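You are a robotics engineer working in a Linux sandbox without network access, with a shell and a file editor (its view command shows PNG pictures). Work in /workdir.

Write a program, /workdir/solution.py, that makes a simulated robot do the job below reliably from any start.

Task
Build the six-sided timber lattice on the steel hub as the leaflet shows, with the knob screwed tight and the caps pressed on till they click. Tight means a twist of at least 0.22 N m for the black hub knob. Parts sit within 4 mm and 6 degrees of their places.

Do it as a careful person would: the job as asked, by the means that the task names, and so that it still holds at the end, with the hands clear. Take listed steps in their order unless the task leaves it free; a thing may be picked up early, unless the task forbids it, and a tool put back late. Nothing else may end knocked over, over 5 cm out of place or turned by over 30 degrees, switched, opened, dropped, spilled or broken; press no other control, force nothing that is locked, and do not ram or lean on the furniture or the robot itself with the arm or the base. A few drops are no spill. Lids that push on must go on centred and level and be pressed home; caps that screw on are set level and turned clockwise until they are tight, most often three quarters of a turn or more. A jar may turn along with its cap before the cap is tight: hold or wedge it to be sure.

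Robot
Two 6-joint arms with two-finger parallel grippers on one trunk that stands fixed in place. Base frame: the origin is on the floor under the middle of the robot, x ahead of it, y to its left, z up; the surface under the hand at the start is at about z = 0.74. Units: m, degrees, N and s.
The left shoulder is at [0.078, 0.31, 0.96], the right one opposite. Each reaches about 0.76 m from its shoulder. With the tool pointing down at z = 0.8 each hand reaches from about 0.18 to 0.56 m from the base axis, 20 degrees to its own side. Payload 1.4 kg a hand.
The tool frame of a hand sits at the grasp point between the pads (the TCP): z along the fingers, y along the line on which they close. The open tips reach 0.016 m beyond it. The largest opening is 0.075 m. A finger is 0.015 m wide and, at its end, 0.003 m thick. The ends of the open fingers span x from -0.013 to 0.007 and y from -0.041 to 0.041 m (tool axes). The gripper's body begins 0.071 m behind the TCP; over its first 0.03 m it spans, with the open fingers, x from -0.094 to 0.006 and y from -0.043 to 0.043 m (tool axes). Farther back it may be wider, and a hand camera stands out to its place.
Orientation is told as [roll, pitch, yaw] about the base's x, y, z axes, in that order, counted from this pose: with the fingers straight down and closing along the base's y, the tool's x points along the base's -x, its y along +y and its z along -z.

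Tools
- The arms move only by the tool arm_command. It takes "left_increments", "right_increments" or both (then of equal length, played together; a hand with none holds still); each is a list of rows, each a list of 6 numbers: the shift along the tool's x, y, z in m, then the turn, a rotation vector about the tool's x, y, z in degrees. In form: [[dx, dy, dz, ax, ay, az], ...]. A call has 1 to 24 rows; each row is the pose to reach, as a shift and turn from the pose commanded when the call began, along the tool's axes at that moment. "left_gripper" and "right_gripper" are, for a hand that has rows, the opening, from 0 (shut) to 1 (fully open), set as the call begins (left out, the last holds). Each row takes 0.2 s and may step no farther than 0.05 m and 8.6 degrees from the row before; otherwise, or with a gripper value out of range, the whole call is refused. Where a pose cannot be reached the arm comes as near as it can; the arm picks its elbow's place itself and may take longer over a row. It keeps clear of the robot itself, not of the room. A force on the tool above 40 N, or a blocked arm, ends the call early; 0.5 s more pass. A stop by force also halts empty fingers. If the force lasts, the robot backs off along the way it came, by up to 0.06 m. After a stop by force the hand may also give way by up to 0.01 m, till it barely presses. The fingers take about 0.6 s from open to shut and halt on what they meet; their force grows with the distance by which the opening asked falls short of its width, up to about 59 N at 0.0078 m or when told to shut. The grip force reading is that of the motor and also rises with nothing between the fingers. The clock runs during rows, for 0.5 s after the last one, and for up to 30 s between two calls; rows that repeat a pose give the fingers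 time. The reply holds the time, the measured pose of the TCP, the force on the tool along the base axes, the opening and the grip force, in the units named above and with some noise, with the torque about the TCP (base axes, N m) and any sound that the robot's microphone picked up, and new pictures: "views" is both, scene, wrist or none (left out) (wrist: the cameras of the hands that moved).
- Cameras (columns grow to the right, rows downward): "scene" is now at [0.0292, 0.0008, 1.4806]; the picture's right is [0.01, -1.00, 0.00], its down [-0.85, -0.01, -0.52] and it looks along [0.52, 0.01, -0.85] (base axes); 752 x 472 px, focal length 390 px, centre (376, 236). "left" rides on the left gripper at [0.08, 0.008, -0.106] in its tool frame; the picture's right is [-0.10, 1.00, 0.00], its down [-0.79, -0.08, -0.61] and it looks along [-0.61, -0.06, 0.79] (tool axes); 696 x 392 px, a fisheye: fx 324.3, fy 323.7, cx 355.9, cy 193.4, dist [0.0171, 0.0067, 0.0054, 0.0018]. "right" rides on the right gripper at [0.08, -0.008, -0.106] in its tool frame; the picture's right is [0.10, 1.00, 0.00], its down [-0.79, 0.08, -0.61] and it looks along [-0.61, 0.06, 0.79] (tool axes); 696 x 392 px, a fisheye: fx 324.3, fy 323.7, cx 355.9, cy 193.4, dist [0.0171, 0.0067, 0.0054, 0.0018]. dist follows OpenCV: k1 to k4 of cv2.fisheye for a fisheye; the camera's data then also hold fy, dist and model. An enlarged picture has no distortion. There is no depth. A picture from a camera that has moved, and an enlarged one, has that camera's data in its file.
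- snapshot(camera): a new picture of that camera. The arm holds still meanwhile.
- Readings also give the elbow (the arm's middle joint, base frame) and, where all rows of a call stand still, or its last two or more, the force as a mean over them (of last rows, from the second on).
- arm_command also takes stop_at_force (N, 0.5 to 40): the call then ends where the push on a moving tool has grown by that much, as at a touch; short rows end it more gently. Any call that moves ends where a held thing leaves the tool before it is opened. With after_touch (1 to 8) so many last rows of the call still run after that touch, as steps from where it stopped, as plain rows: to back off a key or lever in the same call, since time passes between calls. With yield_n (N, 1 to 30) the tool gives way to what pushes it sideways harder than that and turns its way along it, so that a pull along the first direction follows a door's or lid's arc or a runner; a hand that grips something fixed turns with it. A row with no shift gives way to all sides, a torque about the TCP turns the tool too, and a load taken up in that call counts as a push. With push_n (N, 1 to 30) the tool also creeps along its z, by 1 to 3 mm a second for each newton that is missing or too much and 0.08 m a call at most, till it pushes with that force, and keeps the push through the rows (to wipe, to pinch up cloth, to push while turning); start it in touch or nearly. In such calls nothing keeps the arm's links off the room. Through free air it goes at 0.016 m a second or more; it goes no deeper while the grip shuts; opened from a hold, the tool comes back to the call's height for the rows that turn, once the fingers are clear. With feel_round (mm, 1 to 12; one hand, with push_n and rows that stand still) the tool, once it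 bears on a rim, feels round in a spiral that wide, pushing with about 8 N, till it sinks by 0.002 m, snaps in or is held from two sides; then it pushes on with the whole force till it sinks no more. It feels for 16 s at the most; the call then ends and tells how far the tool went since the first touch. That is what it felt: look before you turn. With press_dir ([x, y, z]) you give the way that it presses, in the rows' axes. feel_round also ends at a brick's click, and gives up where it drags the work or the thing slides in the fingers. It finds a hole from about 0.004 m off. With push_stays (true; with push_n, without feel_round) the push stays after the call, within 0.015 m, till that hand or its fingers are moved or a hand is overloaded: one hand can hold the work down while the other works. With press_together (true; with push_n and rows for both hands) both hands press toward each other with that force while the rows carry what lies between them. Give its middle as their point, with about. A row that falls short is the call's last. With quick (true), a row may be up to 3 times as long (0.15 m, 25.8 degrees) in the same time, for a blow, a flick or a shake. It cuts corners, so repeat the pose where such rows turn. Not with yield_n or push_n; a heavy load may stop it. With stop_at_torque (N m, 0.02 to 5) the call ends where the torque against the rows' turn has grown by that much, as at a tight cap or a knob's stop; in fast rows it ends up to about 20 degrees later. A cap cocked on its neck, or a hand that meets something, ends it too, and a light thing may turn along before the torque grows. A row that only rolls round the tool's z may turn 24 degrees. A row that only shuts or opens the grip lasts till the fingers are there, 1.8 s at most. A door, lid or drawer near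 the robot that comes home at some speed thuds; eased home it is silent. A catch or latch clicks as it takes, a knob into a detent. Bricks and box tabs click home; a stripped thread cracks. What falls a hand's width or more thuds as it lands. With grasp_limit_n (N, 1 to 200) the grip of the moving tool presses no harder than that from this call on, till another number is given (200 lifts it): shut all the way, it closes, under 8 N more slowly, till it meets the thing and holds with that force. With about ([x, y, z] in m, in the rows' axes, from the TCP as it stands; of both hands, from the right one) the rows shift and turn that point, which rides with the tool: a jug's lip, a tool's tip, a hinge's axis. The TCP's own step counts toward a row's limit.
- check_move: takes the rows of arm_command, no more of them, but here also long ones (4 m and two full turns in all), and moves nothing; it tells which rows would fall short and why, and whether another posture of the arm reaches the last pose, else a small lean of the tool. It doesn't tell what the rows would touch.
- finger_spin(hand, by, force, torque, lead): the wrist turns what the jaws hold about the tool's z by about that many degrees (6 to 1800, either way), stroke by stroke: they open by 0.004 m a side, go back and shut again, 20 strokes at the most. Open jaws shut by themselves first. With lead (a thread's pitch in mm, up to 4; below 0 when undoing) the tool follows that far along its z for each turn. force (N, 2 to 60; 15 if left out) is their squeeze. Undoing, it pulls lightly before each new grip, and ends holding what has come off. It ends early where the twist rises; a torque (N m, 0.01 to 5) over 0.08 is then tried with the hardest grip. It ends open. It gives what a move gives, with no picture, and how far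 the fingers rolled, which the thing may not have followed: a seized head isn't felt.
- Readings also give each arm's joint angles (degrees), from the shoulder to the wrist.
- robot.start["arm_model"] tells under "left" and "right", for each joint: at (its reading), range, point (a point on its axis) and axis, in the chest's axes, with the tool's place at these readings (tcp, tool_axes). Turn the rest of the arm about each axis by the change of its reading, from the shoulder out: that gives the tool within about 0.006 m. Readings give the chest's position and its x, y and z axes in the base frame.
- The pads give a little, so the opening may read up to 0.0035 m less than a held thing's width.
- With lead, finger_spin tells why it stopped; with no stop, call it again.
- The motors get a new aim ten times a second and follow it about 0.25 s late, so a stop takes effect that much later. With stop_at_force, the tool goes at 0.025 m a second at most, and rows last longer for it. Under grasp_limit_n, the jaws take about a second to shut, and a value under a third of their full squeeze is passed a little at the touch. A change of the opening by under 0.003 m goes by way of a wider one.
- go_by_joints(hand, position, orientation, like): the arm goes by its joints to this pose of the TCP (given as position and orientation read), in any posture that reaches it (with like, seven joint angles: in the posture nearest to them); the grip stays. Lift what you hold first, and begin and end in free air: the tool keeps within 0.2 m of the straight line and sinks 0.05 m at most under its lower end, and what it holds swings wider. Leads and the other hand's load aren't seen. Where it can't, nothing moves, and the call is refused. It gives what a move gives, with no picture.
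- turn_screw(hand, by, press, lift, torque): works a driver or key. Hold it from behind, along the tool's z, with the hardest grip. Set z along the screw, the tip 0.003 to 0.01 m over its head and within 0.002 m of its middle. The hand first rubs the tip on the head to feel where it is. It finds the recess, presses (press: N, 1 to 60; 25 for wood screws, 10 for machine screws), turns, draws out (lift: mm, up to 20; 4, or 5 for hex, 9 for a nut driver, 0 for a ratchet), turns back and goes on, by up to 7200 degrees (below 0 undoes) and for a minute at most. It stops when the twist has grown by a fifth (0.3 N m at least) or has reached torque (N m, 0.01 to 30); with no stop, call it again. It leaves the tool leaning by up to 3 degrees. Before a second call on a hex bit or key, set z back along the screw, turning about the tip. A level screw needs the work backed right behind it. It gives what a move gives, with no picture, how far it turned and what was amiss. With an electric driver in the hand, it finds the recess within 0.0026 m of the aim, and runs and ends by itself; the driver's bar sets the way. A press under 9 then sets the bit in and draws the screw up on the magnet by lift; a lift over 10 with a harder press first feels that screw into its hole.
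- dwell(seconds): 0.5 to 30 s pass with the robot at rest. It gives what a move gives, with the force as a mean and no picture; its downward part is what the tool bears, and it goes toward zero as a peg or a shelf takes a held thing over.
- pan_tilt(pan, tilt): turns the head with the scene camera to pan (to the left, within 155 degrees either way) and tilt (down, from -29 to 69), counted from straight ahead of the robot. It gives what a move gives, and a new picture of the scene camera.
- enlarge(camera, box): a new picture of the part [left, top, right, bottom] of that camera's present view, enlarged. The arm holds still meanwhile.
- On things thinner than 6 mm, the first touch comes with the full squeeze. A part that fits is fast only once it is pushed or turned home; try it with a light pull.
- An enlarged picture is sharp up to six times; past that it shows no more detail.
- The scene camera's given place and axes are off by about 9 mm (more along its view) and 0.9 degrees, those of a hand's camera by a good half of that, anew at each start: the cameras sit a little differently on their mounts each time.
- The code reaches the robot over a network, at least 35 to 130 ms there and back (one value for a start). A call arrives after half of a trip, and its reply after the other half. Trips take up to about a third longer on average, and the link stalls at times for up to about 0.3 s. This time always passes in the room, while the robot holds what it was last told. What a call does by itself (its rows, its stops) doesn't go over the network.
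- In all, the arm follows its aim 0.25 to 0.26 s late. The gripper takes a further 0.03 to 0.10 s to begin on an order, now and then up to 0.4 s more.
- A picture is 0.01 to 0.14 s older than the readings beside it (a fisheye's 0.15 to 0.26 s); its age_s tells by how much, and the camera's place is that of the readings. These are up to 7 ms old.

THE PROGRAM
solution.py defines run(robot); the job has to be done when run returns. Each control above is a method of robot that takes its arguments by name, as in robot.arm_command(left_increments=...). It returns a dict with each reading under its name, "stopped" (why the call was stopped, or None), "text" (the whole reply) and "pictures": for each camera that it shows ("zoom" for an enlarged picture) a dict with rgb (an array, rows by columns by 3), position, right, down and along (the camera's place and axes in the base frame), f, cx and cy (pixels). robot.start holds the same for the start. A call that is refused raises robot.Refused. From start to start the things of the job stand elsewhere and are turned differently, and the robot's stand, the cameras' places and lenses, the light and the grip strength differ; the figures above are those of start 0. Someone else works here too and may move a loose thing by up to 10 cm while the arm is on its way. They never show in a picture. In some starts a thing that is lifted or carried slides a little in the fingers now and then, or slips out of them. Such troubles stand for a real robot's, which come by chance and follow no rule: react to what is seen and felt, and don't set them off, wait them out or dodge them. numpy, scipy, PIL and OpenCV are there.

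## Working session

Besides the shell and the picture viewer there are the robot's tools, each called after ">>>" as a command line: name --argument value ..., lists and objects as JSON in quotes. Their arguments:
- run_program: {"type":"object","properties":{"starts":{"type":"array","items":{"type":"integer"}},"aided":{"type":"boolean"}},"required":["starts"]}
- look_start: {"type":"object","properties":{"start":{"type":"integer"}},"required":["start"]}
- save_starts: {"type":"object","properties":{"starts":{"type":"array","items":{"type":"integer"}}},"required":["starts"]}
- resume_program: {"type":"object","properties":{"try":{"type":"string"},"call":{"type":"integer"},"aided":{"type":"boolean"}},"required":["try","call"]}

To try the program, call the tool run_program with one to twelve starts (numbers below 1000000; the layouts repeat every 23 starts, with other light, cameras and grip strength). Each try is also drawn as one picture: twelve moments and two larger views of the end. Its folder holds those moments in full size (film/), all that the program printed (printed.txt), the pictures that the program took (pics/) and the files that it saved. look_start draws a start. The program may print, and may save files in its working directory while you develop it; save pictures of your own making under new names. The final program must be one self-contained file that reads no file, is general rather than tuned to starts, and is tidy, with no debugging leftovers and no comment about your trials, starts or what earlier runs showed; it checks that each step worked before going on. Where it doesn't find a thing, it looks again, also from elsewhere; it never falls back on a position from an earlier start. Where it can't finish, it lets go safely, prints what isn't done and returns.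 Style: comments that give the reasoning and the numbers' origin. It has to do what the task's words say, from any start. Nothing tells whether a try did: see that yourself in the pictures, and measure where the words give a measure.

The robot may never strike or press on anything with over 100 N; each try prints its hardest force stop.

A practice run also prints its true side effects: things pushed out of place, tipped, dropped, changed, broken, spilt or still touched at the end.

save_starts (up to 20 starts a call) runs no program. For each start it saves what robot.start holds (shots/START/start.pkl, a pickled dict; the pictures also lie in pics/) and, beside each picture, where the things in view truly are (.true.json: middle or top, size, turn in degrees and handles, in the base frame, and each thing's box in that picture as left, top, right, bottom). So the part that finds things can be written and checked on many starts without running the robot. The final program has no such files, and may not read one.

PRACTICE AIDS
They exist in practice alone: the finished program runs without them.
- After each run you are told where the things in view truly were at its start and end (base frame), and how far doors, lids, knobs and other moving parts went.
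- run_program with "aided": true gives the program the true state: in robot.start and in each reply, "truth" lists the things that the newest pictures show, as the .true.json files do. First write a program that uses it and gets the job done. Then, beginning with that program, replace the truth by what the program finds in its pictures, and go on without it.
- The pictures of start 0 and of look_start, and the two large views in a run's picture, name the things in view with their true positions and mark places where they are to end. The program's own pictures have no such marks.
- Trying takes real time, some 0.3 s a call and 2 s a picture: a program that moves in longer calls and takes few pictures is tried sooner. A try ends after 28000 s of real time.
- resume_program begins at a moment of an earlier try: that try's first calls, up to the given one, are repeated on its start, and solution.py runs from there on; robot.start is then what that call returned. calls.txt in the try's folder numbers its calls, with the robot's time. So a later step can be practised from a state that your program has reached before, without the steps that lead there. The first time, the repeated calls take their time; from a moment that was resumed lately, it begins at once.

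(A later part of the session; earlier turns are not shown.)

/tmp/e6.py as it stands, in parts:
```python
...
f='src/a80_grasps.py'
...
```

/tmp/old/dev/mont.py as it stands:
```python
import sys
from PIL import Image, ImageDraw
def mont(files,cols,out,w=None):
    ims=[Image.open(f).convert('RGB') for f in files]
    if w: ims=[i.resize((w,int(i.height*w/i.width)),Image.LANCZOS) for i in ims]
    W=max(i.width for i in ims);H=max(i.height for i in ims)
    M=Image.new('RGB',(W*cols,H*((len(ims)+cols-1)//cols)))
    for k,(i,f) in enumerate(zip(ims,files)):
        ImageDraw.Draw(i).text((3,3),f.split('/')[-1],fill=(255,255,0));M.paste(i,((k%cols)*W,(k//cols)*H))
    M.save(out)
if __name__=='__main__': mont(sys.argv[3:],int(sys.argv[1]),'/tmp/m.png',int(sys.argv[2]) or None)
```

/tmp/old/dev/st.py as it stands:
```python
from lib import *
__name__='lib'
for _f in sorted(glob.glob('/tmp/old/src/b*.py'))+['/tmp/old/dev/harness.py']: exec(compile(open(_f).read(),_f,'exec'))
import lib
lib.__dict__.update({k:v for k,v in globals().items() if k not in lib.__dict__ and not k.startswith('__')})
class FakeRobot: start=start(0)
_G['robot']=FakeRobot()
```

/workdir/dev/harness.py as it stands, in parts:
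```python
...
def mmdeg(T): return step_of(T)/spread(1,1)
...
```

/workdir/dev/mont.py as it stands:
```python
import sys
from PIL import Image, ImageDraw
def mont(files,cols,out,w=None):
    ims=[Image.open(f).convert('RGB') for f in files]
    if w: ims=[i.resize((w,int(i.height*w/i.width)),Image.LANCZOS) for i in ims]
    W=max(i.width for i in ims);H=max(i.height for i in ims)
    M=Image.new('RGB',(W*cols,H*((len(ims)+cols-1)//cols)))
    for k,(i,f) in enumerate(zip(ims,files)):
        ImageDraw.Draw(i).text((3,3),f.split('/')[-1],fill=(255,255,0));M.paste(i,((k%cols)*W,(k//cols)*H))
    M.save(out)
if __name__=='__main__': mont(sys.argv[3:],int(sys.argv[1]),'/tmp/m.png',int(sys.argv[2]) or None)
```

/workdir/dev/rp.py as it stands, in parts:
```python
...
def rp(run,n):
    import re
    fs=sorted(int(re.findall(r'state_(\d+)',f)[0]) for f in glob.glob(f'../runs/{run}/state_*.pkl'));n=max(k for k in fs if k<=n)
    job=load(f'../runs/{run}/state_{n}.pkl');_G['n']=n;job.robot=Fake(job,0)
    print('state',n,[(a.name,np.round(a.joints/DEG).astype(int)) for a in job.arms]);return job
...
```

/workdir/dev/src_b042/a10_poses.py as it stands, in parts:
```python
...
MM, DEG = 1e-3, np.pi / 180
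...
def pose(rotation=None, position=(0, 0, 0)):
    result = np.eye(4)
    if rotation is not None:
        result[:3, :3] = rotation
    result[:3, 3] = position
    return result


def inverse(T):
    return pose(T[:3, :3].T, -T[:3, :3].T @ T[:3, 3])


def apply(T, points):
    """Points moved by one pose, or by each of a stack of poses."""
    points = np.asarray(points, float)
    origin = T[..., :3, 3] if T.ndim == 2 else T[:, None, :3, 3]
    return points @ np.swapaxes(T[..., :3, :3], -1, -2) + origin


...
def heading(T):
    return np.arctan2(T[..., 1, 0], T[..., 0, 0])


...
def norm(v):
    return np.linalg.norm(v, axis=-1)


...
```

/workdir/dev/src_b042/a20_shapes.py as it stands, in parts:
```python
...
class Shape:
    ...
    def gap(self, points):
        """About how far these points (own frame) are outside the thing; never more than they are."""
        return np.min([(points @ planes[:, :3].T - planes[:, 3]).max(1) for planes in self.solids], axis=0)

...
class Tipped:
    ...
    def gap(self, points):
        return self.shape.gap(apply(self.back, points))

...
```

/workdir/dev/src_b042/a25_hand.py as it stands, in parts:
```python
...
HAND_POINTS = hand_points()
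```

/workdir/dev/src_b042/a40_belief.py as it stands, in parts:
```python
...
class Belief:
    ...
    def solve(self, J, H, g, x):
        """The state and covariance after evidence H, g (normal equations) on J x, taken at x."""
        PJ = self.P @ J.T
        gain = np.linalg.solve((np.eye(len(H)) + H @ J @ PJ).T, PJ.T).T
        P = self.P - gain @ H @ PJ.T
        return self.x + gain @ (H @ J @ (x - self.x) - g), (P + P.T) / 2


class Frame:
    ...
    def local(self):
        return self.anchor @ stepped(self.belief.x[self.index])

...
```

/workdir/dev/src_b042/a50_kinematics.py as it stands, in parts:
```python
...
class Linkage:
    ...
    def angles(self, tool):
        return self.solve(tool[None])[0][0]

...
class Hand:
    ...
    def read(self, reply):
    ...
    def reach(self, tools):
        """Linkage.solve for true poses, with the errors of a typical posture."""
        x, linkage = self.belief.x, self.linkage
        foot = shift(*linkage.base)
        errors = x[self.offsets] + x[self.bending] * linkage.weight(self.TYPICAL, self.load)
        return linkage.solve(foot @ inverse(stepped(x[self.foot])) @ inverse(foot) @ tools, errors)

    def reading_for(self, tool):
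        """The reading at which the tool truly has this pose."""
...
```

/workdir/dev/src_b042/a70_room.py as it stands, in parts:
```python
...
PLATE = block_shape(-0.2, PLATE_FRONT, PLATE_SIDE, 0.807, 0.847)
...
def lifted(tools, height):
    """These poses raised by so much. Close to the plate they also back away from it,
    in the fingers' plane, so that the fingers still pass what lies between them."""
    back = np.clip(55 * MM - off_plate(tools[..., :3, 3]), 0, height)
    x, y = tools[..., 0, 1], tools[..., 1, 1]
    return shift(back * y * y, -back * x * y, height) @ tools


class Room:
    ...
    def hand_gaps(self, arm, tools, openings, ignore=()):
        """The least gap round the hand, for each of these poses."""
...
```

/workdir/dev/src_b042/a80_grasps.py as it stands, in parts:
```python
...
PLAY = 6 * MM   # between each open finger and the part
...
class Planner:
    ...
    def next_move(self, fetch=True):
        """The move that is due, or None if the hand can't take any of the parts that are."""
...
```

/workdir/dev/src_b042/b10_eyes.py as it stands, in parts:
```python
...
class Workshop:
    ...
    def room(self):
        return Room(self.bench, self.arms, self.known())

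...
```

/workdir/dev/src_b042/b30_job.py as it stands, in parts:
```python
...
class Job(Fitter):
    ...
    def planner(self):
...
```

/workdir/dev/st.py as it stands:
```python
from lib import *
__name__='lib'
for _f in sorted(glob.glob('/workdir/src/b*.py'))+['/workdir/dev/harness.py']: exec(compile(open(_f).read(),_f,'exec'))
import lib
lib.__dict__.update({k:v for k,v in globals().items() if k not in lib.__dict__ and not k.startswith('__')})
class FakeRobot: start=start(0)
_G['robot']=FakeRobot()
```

```bash
cd /workdir; grep -E "MOVE|SETBACK|ROUND" runs/042_start35/log.txt | sed -n '/^\[352\]/,/^\[46/p' | cut -c1-200 | head -20; cd dev; cat > /tmp/t2.py <<'E'
exec(open('rp.py').read())
for run,n in [('042_start35',k) for k in (283,296,321,337,371,398)]+[('042_start58',322)]:
    job=rp(run,n);m=job.move;a=m.arm
    tool=m.part.pose@m.grasp
    R=job.room()
    for nm,T in (('want',a.reading_for(tool)),('got',a.reading)):
        op=m.width+2*PLAY
        pts=apply(T,HAND_POINTS[:,:3])+op*HAND_POINTS[:,3:4]*T[:3,1]
        g=PLATE.gap(pts);f=np.maximum(norm(pts[:,:2]-a.linkage.base[:2])-.055,pts[:,2]-1.03)
        print(nm,T[:3,3]*1e3,'j',a.linkage.angles(T)/DEG,'plate %.1f'%(g.min()*1e3),HAND_POINTS[g.argmin()]*1e3,pts[g.argmin()]*1e3,'foot %.1f'%(f.min()*1e3),HAND_POINTS[f.argmin()]*1e3,pts[f.argmin()]*1e3,'cam',apply(T,a.camera.local[:3,3])*1e3)
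    print('  true',tool[:3,3]*1e3,'heading',heading(m.part.pose)/DEG,'gap',R.hand_gaps(a,tool[None],op,[m.part])*1e3)
E
PYTHONPATH=$PYTHONPATH:. OMP_NUM_THREADS=1 python3 /tmp/t2.py | grep -v ^state
```

```text
[352] ROUND step 2 missing [] hub [371.0 -60.0  40.0] skews [ 0.2 -0.5 -1.1 -0.7 -1.0]
[352] MOVE hook lath 13 right to [ 279.3 -388.2] from [ 192.7 -338.2  747.1] lean 1 tilt 21 at [72.5 -0.1 29.9] w 0 cost 9.7 t 897.7
[367] ROUND step 2 missing [] hub [371.1 -59.8  40.0] skews [ 0.2 -0.5 -1.1 -0.7 -1.0]
[367] MOVE carry spoke 6 left to [364.7 445.1] from [183.5 351.2 740.0] lean 0 tilt 22 at [52.7 -4.1 49.3] w 8 cost 15.8 t 932.1
[371] SETBACK the left arm fell short
[377] ROUND step 2 missing [] hub [371.1 -59.9  40.0] skews [ 0.2 -0.5 -1.1 -0.7 -1.0]
[377] MOVE carry spoke 6 left to [355.2 365.9] from [183.5 351.1 740.0] lean 0 tilt 12 at [51.6 -2.3 49.0] w 8 cost 17.5 t 955.3
[379] SETBACK a spoke isn't where it was
[394] ROUND step 2 missing [] hub [370.8 -59.7  40.0] skews [ 0.2 -0.5 -1.1 -0.7 -1.0]
[394] MOVE carry spoke 6 left to [363.9 273.9] from [183.3 351.5 740.0] lean 0 tilt 42 at [50.7 -7.2 60.2] w 8 cost 18.3 t 1013.5
[398] SETBACK the left arm fell short
[408] ROUND step 2 missing [] hub [370.9 -59.8  40.0] skews [ 0.2 -0.5 -1.1 -0.7 -1.0]
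[408] MOVE hook spoke 6 left to [263.0 212.3] from [183.0 350.9 740.0] lean 0 tilt 22 at [-56.0  -0.1  46.8] w 0 cost 5.4 t 1051.3
[422] ROUND step 2 missing [] hub [371.0 -59.8  40.0] skews [ 0.2 -0.5 -1.1 -0.7 -1.0]
[422] MOVE mount spoke 6 right seat 5 from [248.5 215.2 740.0] lean 0 tilt 36 at [-21.5   0.0  24.8] w 22 cost 2.2 t 1085.1
[448] ROUND step 3 missing [] hub [371.1 -59.7  40.0] skews [ 0.2 -0.5 -1.1 -0.7 -1.0 -0.8]
[448] MOVE mount knob 7 right seat 0 from [ 417.5 -524.4  740.0] lean 0 tilt 0 at [-1.5  2.6 24.0] w 41 cost 0.2 t 1143.5
[469] MOVE screw knob 7 right seat 0 from [371.2 -59.0 774.9] lean 1 tilt 1 at [ 1.5 -2.6 24.0] w 41 cost 0.0 t 1185.3
want [171.5 396.0 793.2] j [-26.3  15.8 141.2  38.4  95.4 -28.5] plate 10.3 [   6.5   -6.0   -3.0 -500.0] [165.3 380.4 798.6] foot 35.5 [ 96.0 -26.0 -96.0   0.0] [105.0 378.5 913.1] cam [123.0 405.3 910.7]
got [174.7 396.2 797.2] j [-25.9  15.5 140.2  39.8  95.4 -28.3] plate 11.9 [   6.5   -5.1    3.0 -500.0] [166.9 381.4 796.8] foot 37.6 [ 96.0 -26.0 -96.0   0.0] [108.4 378.9 917.3] cam [126.5 405.7 914.7]
  true [179.0 403.0 789.0] heading 97.6489754883119 gap [1.2]
want [176.8 397.9 799.4] j [-21.5  32.9 126.4  53.6 101.3 -21.2] plate 11.3 [   6.5   -4.2    8.0 -500.0] [166.3 384.0 797.2] foot 65.5 [ 96.0 -26.0 -96.0   0.0] [151.3 378.7 933.9] cam [167.9 405.4 926.3]
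got [180.5 398.4 804.3] j [-21.2  32.5 125.4  55.0 101.3 -21.0] plate 11.7 [   6.5   -2.9   16.0 -500.0] [165.5 385.7 795.3] foot 68.5 [ 96.0 -26.0 -96.0   0.0] [155.0 378.9 938.7] cam [171.6 405.6 931.2]
  true [182.1 402.6 789.1] heading 97.6291367555872 gap [1.7]
want [182.3 400.9 803.6] j [-38.8  47.6 109.8  69.7  90.5  -0.9] plate 8.5 [  6.5   3.6  12.0 500.0] [163.5 403.5 800.1] foot 87.4 [   6.5    0.0   16.0 -500.0] [175.7 383.1 797.5] cam [195.4 414.3 929.6]
got [186.1 404.5 812.4] j [-38.9  47.0 108.2  72.1  90.4  -1.2] plate 10.5 [  6.5   2.9  16.0 500.0] [165.5 404.7 806.2] foot 92.6 [   6.5    0.0   16.0 -500.0] [179.5 386.6 806.4] cam [199.3 418.7 938.3]
  true [182.5 407.2 788.2] heading 97.61803597193165 gap [-0.0]
want [179.5 399.1 800.6] j [-10.1  41.1 123.9  57.6 110.7 -25.6] plate 9.1 [   6.5   -3.6   12.0 -500.0] [162.1 391.3 797.9] foot 80.5 [  8.0 -60.0 -58.0   0.0] [191.6 332.3 849.9] cam [198.6 401.0 926.6]
got [185.3 396.7 811.2] j [ -9.2  39.9 122.4  60.7 110.4 -24.8] plate 10.4 [   6.5   -2.9   16.0 -500.0] [165.4 390.6 805.7] foot 84.0 [   6.5   -2.9   16.0 -500.0] [165.4 390.6 805.7] cam [205.0 398.0 937.1]
  true [183.4 399.9 788.2] heading 97.67041463641061 gap [0.3]
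want [175.1 396.3 798.1] j [-31.0  27.4 129.4  49.7  94.7 -12.7] plate 9.1 [  6.5   5.1   3.0 500.0] [163.7 408.6 797.9] foot 47.4 [ 96.0 -26.0 -96.0   0.0] [141.5 362.0 927.7] cam [148.7 393.2 922.6]
got [181.0 398.7 804.7] j [-30.8  27.3 127.3  52.0  94.7 -12.3] plate 11.2 [  6.5   3.6  12.0 500.0] [166.2 408.0 796.6] foot 53.9 [ 96.0 -26.0 -96.0   0.0] [148.0 364.2 934.4] cam [155.0 395.4 929.3]
  true [180.6 403.9 789.3] heading 97.63455135955553 gap [0.4]
want [180.7 399.2 814.0] j [-19.6  42.4 116.7  66.1 104.1 -16.9] plate 9.1 [   6.5   -2.9   16.0 -500.0] [164.1 386.6 808.3] foot 80.4 [   6.5   -2.9   16.0 -500.0] [164.1 386.6 808.3] cam [199.0 405.5 939.8]
got [182.5 400.3 816.9] j [-19.7  42.4 115.9  67.2 104.2 -16.8] plate 10.9 [   6.5   -2.9   16.0 -500.0] [165.9 387.7 811.3] foot 82.5 [   6.5   -2.9   16.0 -500.0] [165.9 387.7 811.3] cam [201.5 406.5 942.7]
  true [183.4 402.2 800.2] heading 97.68017173128717 gap [0.6]
want [174.1 397.0 797.2] j [-23.3  25.4 132.9  46.9  99.0 -24.2] plate 11.3 [   6.5   -5.1    3.0 -500.0] [166.3 382.3 798.1] foot 50.5 [ 96.0 -26.0 -96.0   0.0] [130.3 378.6 927.0] cam [148.7 411.1 927.5]
got [178.5 395.8 803.1] j [-22.5  24.7 131.8  48.7  98.9 -23.6] plate 11.7 [   6.5   -3.6   12.0 -500.0] [166.7 382.4 795.8] foot 52.4 [ 96.0 -26.0 -96.0   0.0] [134.6 377.1 932.8] cam [153.2 409.6 933.5]
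  true [175.1 405.6 789.3] heading 97.3755342905227 gap [1.5]
```

```bash
cd /workdir; sed -n '/^\[231\]/,/^\[246\]/p' runs/042_start58/log.txt | cut -c1-250; echo; sed -n '/^\[118\]/,/^\[141\]/p' runs/042_start58/log.txt | cut -c1-250; grep -n snags src/*.py; ls runs/042_start58/s02[34]*.jpg runs/042_start58/s012*.jpg
```

```text
[231]   see s94 s94 h76 s71 s86 c84 c86 c86 c88 l96 | arm [0.2 0.8 0.2] hub [-0.0 -0.7] 0.4s
[231]   after off [-0.1  0.1  0.0 -0.0 -0.0  0.1] F [-1.9  0.9 -0.4] op 35.4
[231] MOVE mount spoke 4 left seat 5 from [609.2 330.1 740.0] lean 0 tilt 36 at [-36.5   0.0  24.8] w 22 cost 11.5 t 535.1
[233]   see s94 h77 s91 s84 s89 s95 c83 c89 c92 l95 | arm [-1.1 -1.2  0.7] hub [-0.1  0.1] 0.4s
[234]   see s88 h76 s74 s99 s87 c62 c95 k55 s51 c85 | arm [-0.1 -0.2  1.7] hub [-0.1  0.0] 0.5s
[238]   lose spoke 4 [608.5 334.6 740.0]
[238] SETBACK the fingers have missed a spoke
[238] RECOVER spoke held False op 27.4 at [608.5 334.6 740.0]
[246]   identify scene spoke~1 True [599.4 319.5 740.0] [602.1 322.0 740.0   0.0   0.0 -53.9]

[118] MOVE mount spoke 5 left seat 4 from [558.1  98.1 740.0] lean 0 tilt 36 at [-21.5   0.0  24.8] w 22 cost 6.9 t 273.5
[122]   see h82 s89 l86 l80 l90 l74 | arm [-2.9  0.9 -0.5] hub [ 0.7 -0.7] 0.2s
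[123]   see l66 l80 h79 s83 l53 | arm [-0.4  0.3  0.8] hub [2.8 0.3] 0.3s
[128]   see S81 l60 l62 l84 l76 | arm [-0.5  1.0 -3.3] hub [0.1 0.1] held [ 1.9 -0.0 -0.2  0.0 -0.1  0.5] 0.7s
[128] SETBACK the lattice isn't where it was
[128] RECOVER spoke held True op 21.2 at [430.7 -52.1 804.1]
[132]   see S80 c79 s81 s92 s96 s97 c83 | arm [-2.1  0.0  1.5] hub [0.1 0.0] held [-3.9  0.1 -3.1  0.1  6.8 -0.3] 0.3s
[140]   lose lath 12 [ 554.9 -291.9  740.0]
[141]   identify scene lath True [ 528.7 -249.7  740.0] [ 529.0 -249.9  740.0    0.0    0.0   83.3]
src/a40_belief.py:106:        self.snags = []      # the arms and grasps with which a move of it has failed
src/a80_grasps.py:207:            for snagged in [grasp for other, grasp in part.snags if other is arm]:
src/b30_job.py:63:        part.snags.append((arm, move.grasp))
runs/042_start58/s0122.jpg
runs/042_start58/s0123.jpg
runs/042_start58/s0128.jpg
runs/042_start58/s0231.jpg
runs/042_start58/s0233.jpg
runs/042_start58/s0234.jpg
runs/042_start58/s0246i.jpg
runs/042_start58/s0248.jpg
runs/042_start58/s0249.jpg
```

```bash
cd /workdir; R=runs/042_start58; python3 dev/mont.py 2 696 $R/s0123.jpg $R/s0128.jpg $R/s0233.jpg $R/s0234.jpg; cd dev; cat > /tmp/t3.py <<'E'
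exec(open('rp.py').read())
for run,n in [('042_start58',231),('042_start58',238),('042_start35',222),('042_start35',224)]:
    job=rp(run,n);m=job.move
    if m is None: m=job.planner().next_move()
    a=m.arm;tool=m.part.pose@m.grasp
    print(mmdeg(m.part.pose),'room',a.reach(tool[None])[1]/DEG,a.reach(tool[None])[0]/DEG,'lifted',a.reach(lifted(tool,.03)[None])[1]/DEG,'true room',a.linkage.solve(a.reading_for(tool)[None])[1]/DEG,'gap',job.room().hand_gaps(a,tool[None],.034,[m.part])*1e3,'off',mmdeg(inverse(tool)@a.pose))
E
PYTHONPATH=$PYTHONPATH:. OMP_NUM_THREADS=1 python3 /tmp/t3.py
```

```text
state 231 [('left', array([ 51,  25, 108,  45,  93,  30])), ('right', array([-75,  13,  85,  83,  92, -12]))]
[609.2 330.1 740.0   0.0   0.0 -64.5] room [4.2] [[-13.0  75.1  36.1  63.9  54.7 -74.7]] lifted [0.4] true room [4.8] gap [17.9] off [-166.2 -454.8   32.9  -17.1   26.4  -41.3]
state 238 [('left', array([-14,  76,  34,  65,  54, -75])), ('right', array([-75,  13,  85,  83,  92, -12]))]
[608.5 334.6 740.0   0.0   0.0 -64.1] room [4.1] [[-13.4  75.1  36.1  63.9  54.6 -74.8]] lifted [0.3] true room [3.0] gap [17.9] off [-0.7 -0.3  0.8  0.2 -0.1  0.2]
state 222 [('left', array([ 49,  47,  76,  29,  70, -28])), ('right', array([-76,  12,  87,  82,  92, -13]))]
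[614.6 329.4 740.0   0.0   0.0 -64.0] room [4.3] [[-12.9  75.1  36.1  63.9  54.6 -74.6]] lifted [0.6] true room [4.1] gap [17.9] off [-325.1 -411.4  147.9   10.2   -0.5   15.0]
state 224 [('left', array([-13,  74,  32,  69,  54, -75])), ('right', array([-76,  12,  87,  82,  92, -13]))]
[620.6 328.9 740.0   0.0   0.0 -64.2] room [-4.5] [[-12.8  79.2  27.9  68.0  54.6 -74.6]] lifted [-12.2] true room [-5.7] gap [17.9] off [-14.9  -4.5 -27.4  -0.3  -0.1   0.1]
```

View /tmp/m.png

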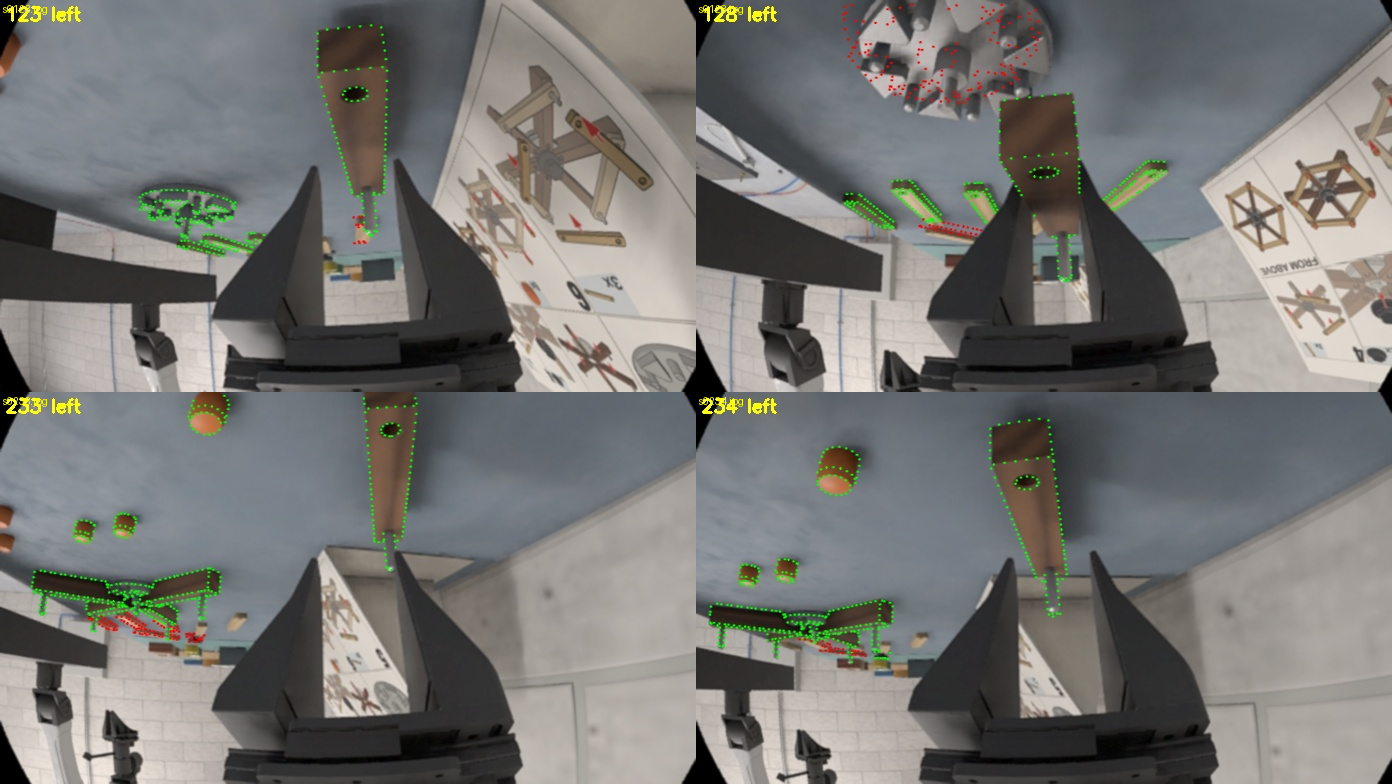

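```bash
cd /workdir; grep -h "MOVE mount" runs/04[02]_start*/log.txt runs/03[3-6]_start*/log.txt 2>/dev/null | awk '{for(i=1;i<=NF;i++) if($i=="cost") print int($(i+1))}' | sort -n | uniq -c; grep "MOVE mount" runs/04[02]_start*/log.txt | awk '{for(i=1;i<=NF;i++) if($i=="cost" && $(i+1)>9.5) print}' | cut -c1-190; sed -n 95,135p src/a40_belief.py; cat dev/t_hook.py; cat dev/t_rand.py
```

```text
    535 0
    425 1
    146 2
     65 3
     16 4
      4 5
      4 6
      7 7
      5 8
      3 9
      5 10
      5 11
runs/040_start12/log.txt:[236] MOVE mount spoke 5 left seat 4 from [610.5 334.3 740.0] lean 0 tilt 36 at [-36.5   0.0  24.8] w 22 cost 11.1 t 589.9
runs/042_start35/log.txt:[222] MOVE mount spoke 4 left seat 5 from [614.6 329.4 740.0] lean 0 tilt 36 at [-36.5   0.0  24.8] w 22 cost 11.4 t 527.1
runs/042_start45/log.txt:[221] MOVE mount spoke 1 left seat 4 from [260.7 399.3 740.0] lean 0 tilt 12 at [27.7  0.0 25.0] w 22 cost 10.5 t 463.8
runs/042_start58/log.txt:[231] MOVE mount spoke 4 left seat 5 from [609.2 330.1 740.0] lean 0 tilt 36 at [-36.5   0.0  24.8] w 22 cost 11.5 t 535.1
        self.name = name
        self.hues = None   # the bench's colour, as this camera shows it


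class Part(Frame):
    def __init__(self, belief, kind):
        super().__init__(belief, np.eye(4))
        self.kind = kind
        self.known = False   # whether it has been found
        self.strayed = False # whether it has been lost, and so may lie any way
        self.seat = None     # its place in the lattice, once it sits there
        self.snags = []      # the arms and grasps with which a move of it has failed

    @property
    def perched(self):
        """Whether it lies on something else than the bench alone."""
        return self.pose[2, 3] > TABLE + 4 * MM or lean_of(self.pose) > 4 * DEG

    def lay_flat(self, sigma):
        x, y, _ = self.pose[:3, 3]
        self.put(flat(x, y, heading(self.pose), TABLE), None, sigma)


def climb(score, size, rounds):
    """Maximise score over a standard normal of that size, by sampling ever closer round the best."""
    mean, root = np.zeros(size), np.eye(size)
    for level in rounds:
        tries = mean + RANDOM.standard_normal((min(400 * size, 3000), size)) @ root.T
        best = tries[np.argsort(0.004 * np.square(tries).sum(1) - score(tries, level))[:15 + 3 * size]]
        mean = best[:8].mean(0)
        root = np.linalg.cholesky(np.atleast_2d(np.cov(best.T)) * 1.5 + 1e-8 * np.eye(size))
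    return mean


class Sight:
    """A picture in which things are fitted; what fits goes into the belief."""

    GOOD = 0.5     # true fits have 0.6 to 0.95 of their points on edges, false ones under 0.4
    SLACK = 0.35   # mm by which a true outline may be off its edge

    def __init__(self, picture, camera, things, screens):
import sys;sys.argv=['x','none']
exec(open('t_rand.py').read())
fs=sorted(int(f.split('_')[-1][:-4]) for f in glob.glob(f'../runs/036_start*/state_*.pkl'))
for run in sorted(glob.glob('../runs/036_start*'))[:12:2]:
    n=min(int(f.split('_')[-1][:-4]) for f in glob.glob(run+'/state_*.pkl'));job=load(f'{run}/state_{n}.pkl')
    for p in job.parts[1:]: p.known=False
    out=[]
    for kind,x,y,yaw in ((SPOKE,.175,.352,97),(LATH,.179,-.347,-93),(LATH,.19,-.236,-82),(SPOKE,.175,.24,-97),(LATH,.175,-.05,-93)):
        p=next(q for q in job.parts if q.kind is kind);p.put(flat(x,y,yaw*DEG,TABLE),None);p.known=True
        pl=Planner(job.arms,job.bench,job.parts,job.seats);tb=HOOKS[kind];best=None
        for a in job.arms:
            c,t=pl.rate(a,tb,p.pose[None],np.arange(len(tb.tools)),[]);c=c[0]+tb.costs;k=c.argmin()
            if np.isfinite(c[k]) and (not best or c[k]<best[0]):
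                T=p.pose@kind.turns[t[0,k]]@tb.tools[k];best=c[k],'%s n%d c%.1f yaw%d tilt%d y%d rd%+d'%(a.name[0],np.isfinite(c).sum(),c[k],wrap(heading(T)+np.pi)/DEG,np.arccos(-T[2,2])/DEG+.5,T[1,3]*1e3,(a.reading_for(T)-T)[0,3]*1e3)
        out.append('%s take%s %s'%(kind.name[0],[len(pl.taking(a,p)[0]) for a in job.arms],best and best[1]));p.known=False
    print(run[-3:],' | '.join(out))
import sys;_args=sys.argv[1:];sys.argv=['x','none']
exec(open('t_plan.py').read())
BOX={'hub':(.09,.37,-.12,.1),'spoke':(.05,.56,-.05,.55),'knob':(.08,.39,-.52,-.15),'lath':(.05,.5,-.52,.05),'cap':(.04,.52,0,.55)}
LIM={'hub':.62,'spoke':.77,'knob':.56,'lath':.69,'cap':.67}
def layout(seed):
    r=np.random.default_rng(seed);job,f0=first(int(r.integers(12)));f=np.array([r.uniform(*eval(os.environ.get("F",".18,.29"))),r.uniform(-.13,.22)])
    job.bench=Moved(job.bench,f-f0);done=[]
    for p in sorted(job.parts,key=lambda p:['hub','lath','spoke','knob','cap'].index(p.kind.name)):
        a,b,c,d=BOX[p.kind.name]
        for _ in range(5000):
            dep=r.uniform(a,b);T=flat(f[0]+dep,f[1]+r.uniform(c,d),r.uniform(0,2*np.pi),TABLE)
            if dep>.42 and r.random()<.5: continue
            pts=apply(T,p.kind.shape.points)
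            if min(norm(T[:2,3]-x.linkage.base[:2]) for x in job.arms)>LIM[p.kind.name] or job.bench.inside(pts[:,:2]).min()<.015: continue
            de,be=job.bench.behind_leaflet(pts[:,:2])
            if np.maximum(-de,-be).min()<.04: continue
            if Room(job.bench,job.arms,done).part_gaps(pts).min()>.018: break
        p.put(T,None);done.append(p)
    job.site=None;return job
def draw(job,f='/tmp/m.png'):
    im=np.full((700,1000,3),255,np.uint8);px=lambda p:(int(500-p[1]*650),int(690-p[0]*650))
    col={'hub':(0,0,0),'spoke':(0,50,130),'knob':(255,0,0),'lath':(0,200,200),'cap':(0,0,255)}
    cv2.polylines(im,[np.array([px(p) for p in job.bench.corners()])],True,(200,100,0))
    b=job.bench.b;ends=b.picture.ground(b.eye(),b.foot_pixels)[:,:2]+job.bench.d;cv2.line(im,px(ends[0]),px(ends[1]),(0,150,0),2)
    for a in job.arms: cv2.circle(im,px(a.linkage.base),4,(0,0,0),-1)
    for i,p in enumerate(job.parts):
        cv2.fillPoly(im,[cv2.convexHull(np.array([px(q) for q in apply(p.pose,p.kind.shape.points)]))],col[p.kind.name]);cv2.putText(im,str(i),px(p.pose[:2,3]),0,.5,(255,0,255),2)
    cv2.imwrite(f,im)
if _args and _args[0]!='none':
    for s in _args: play(layout(int(s)),'R'+s)
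```

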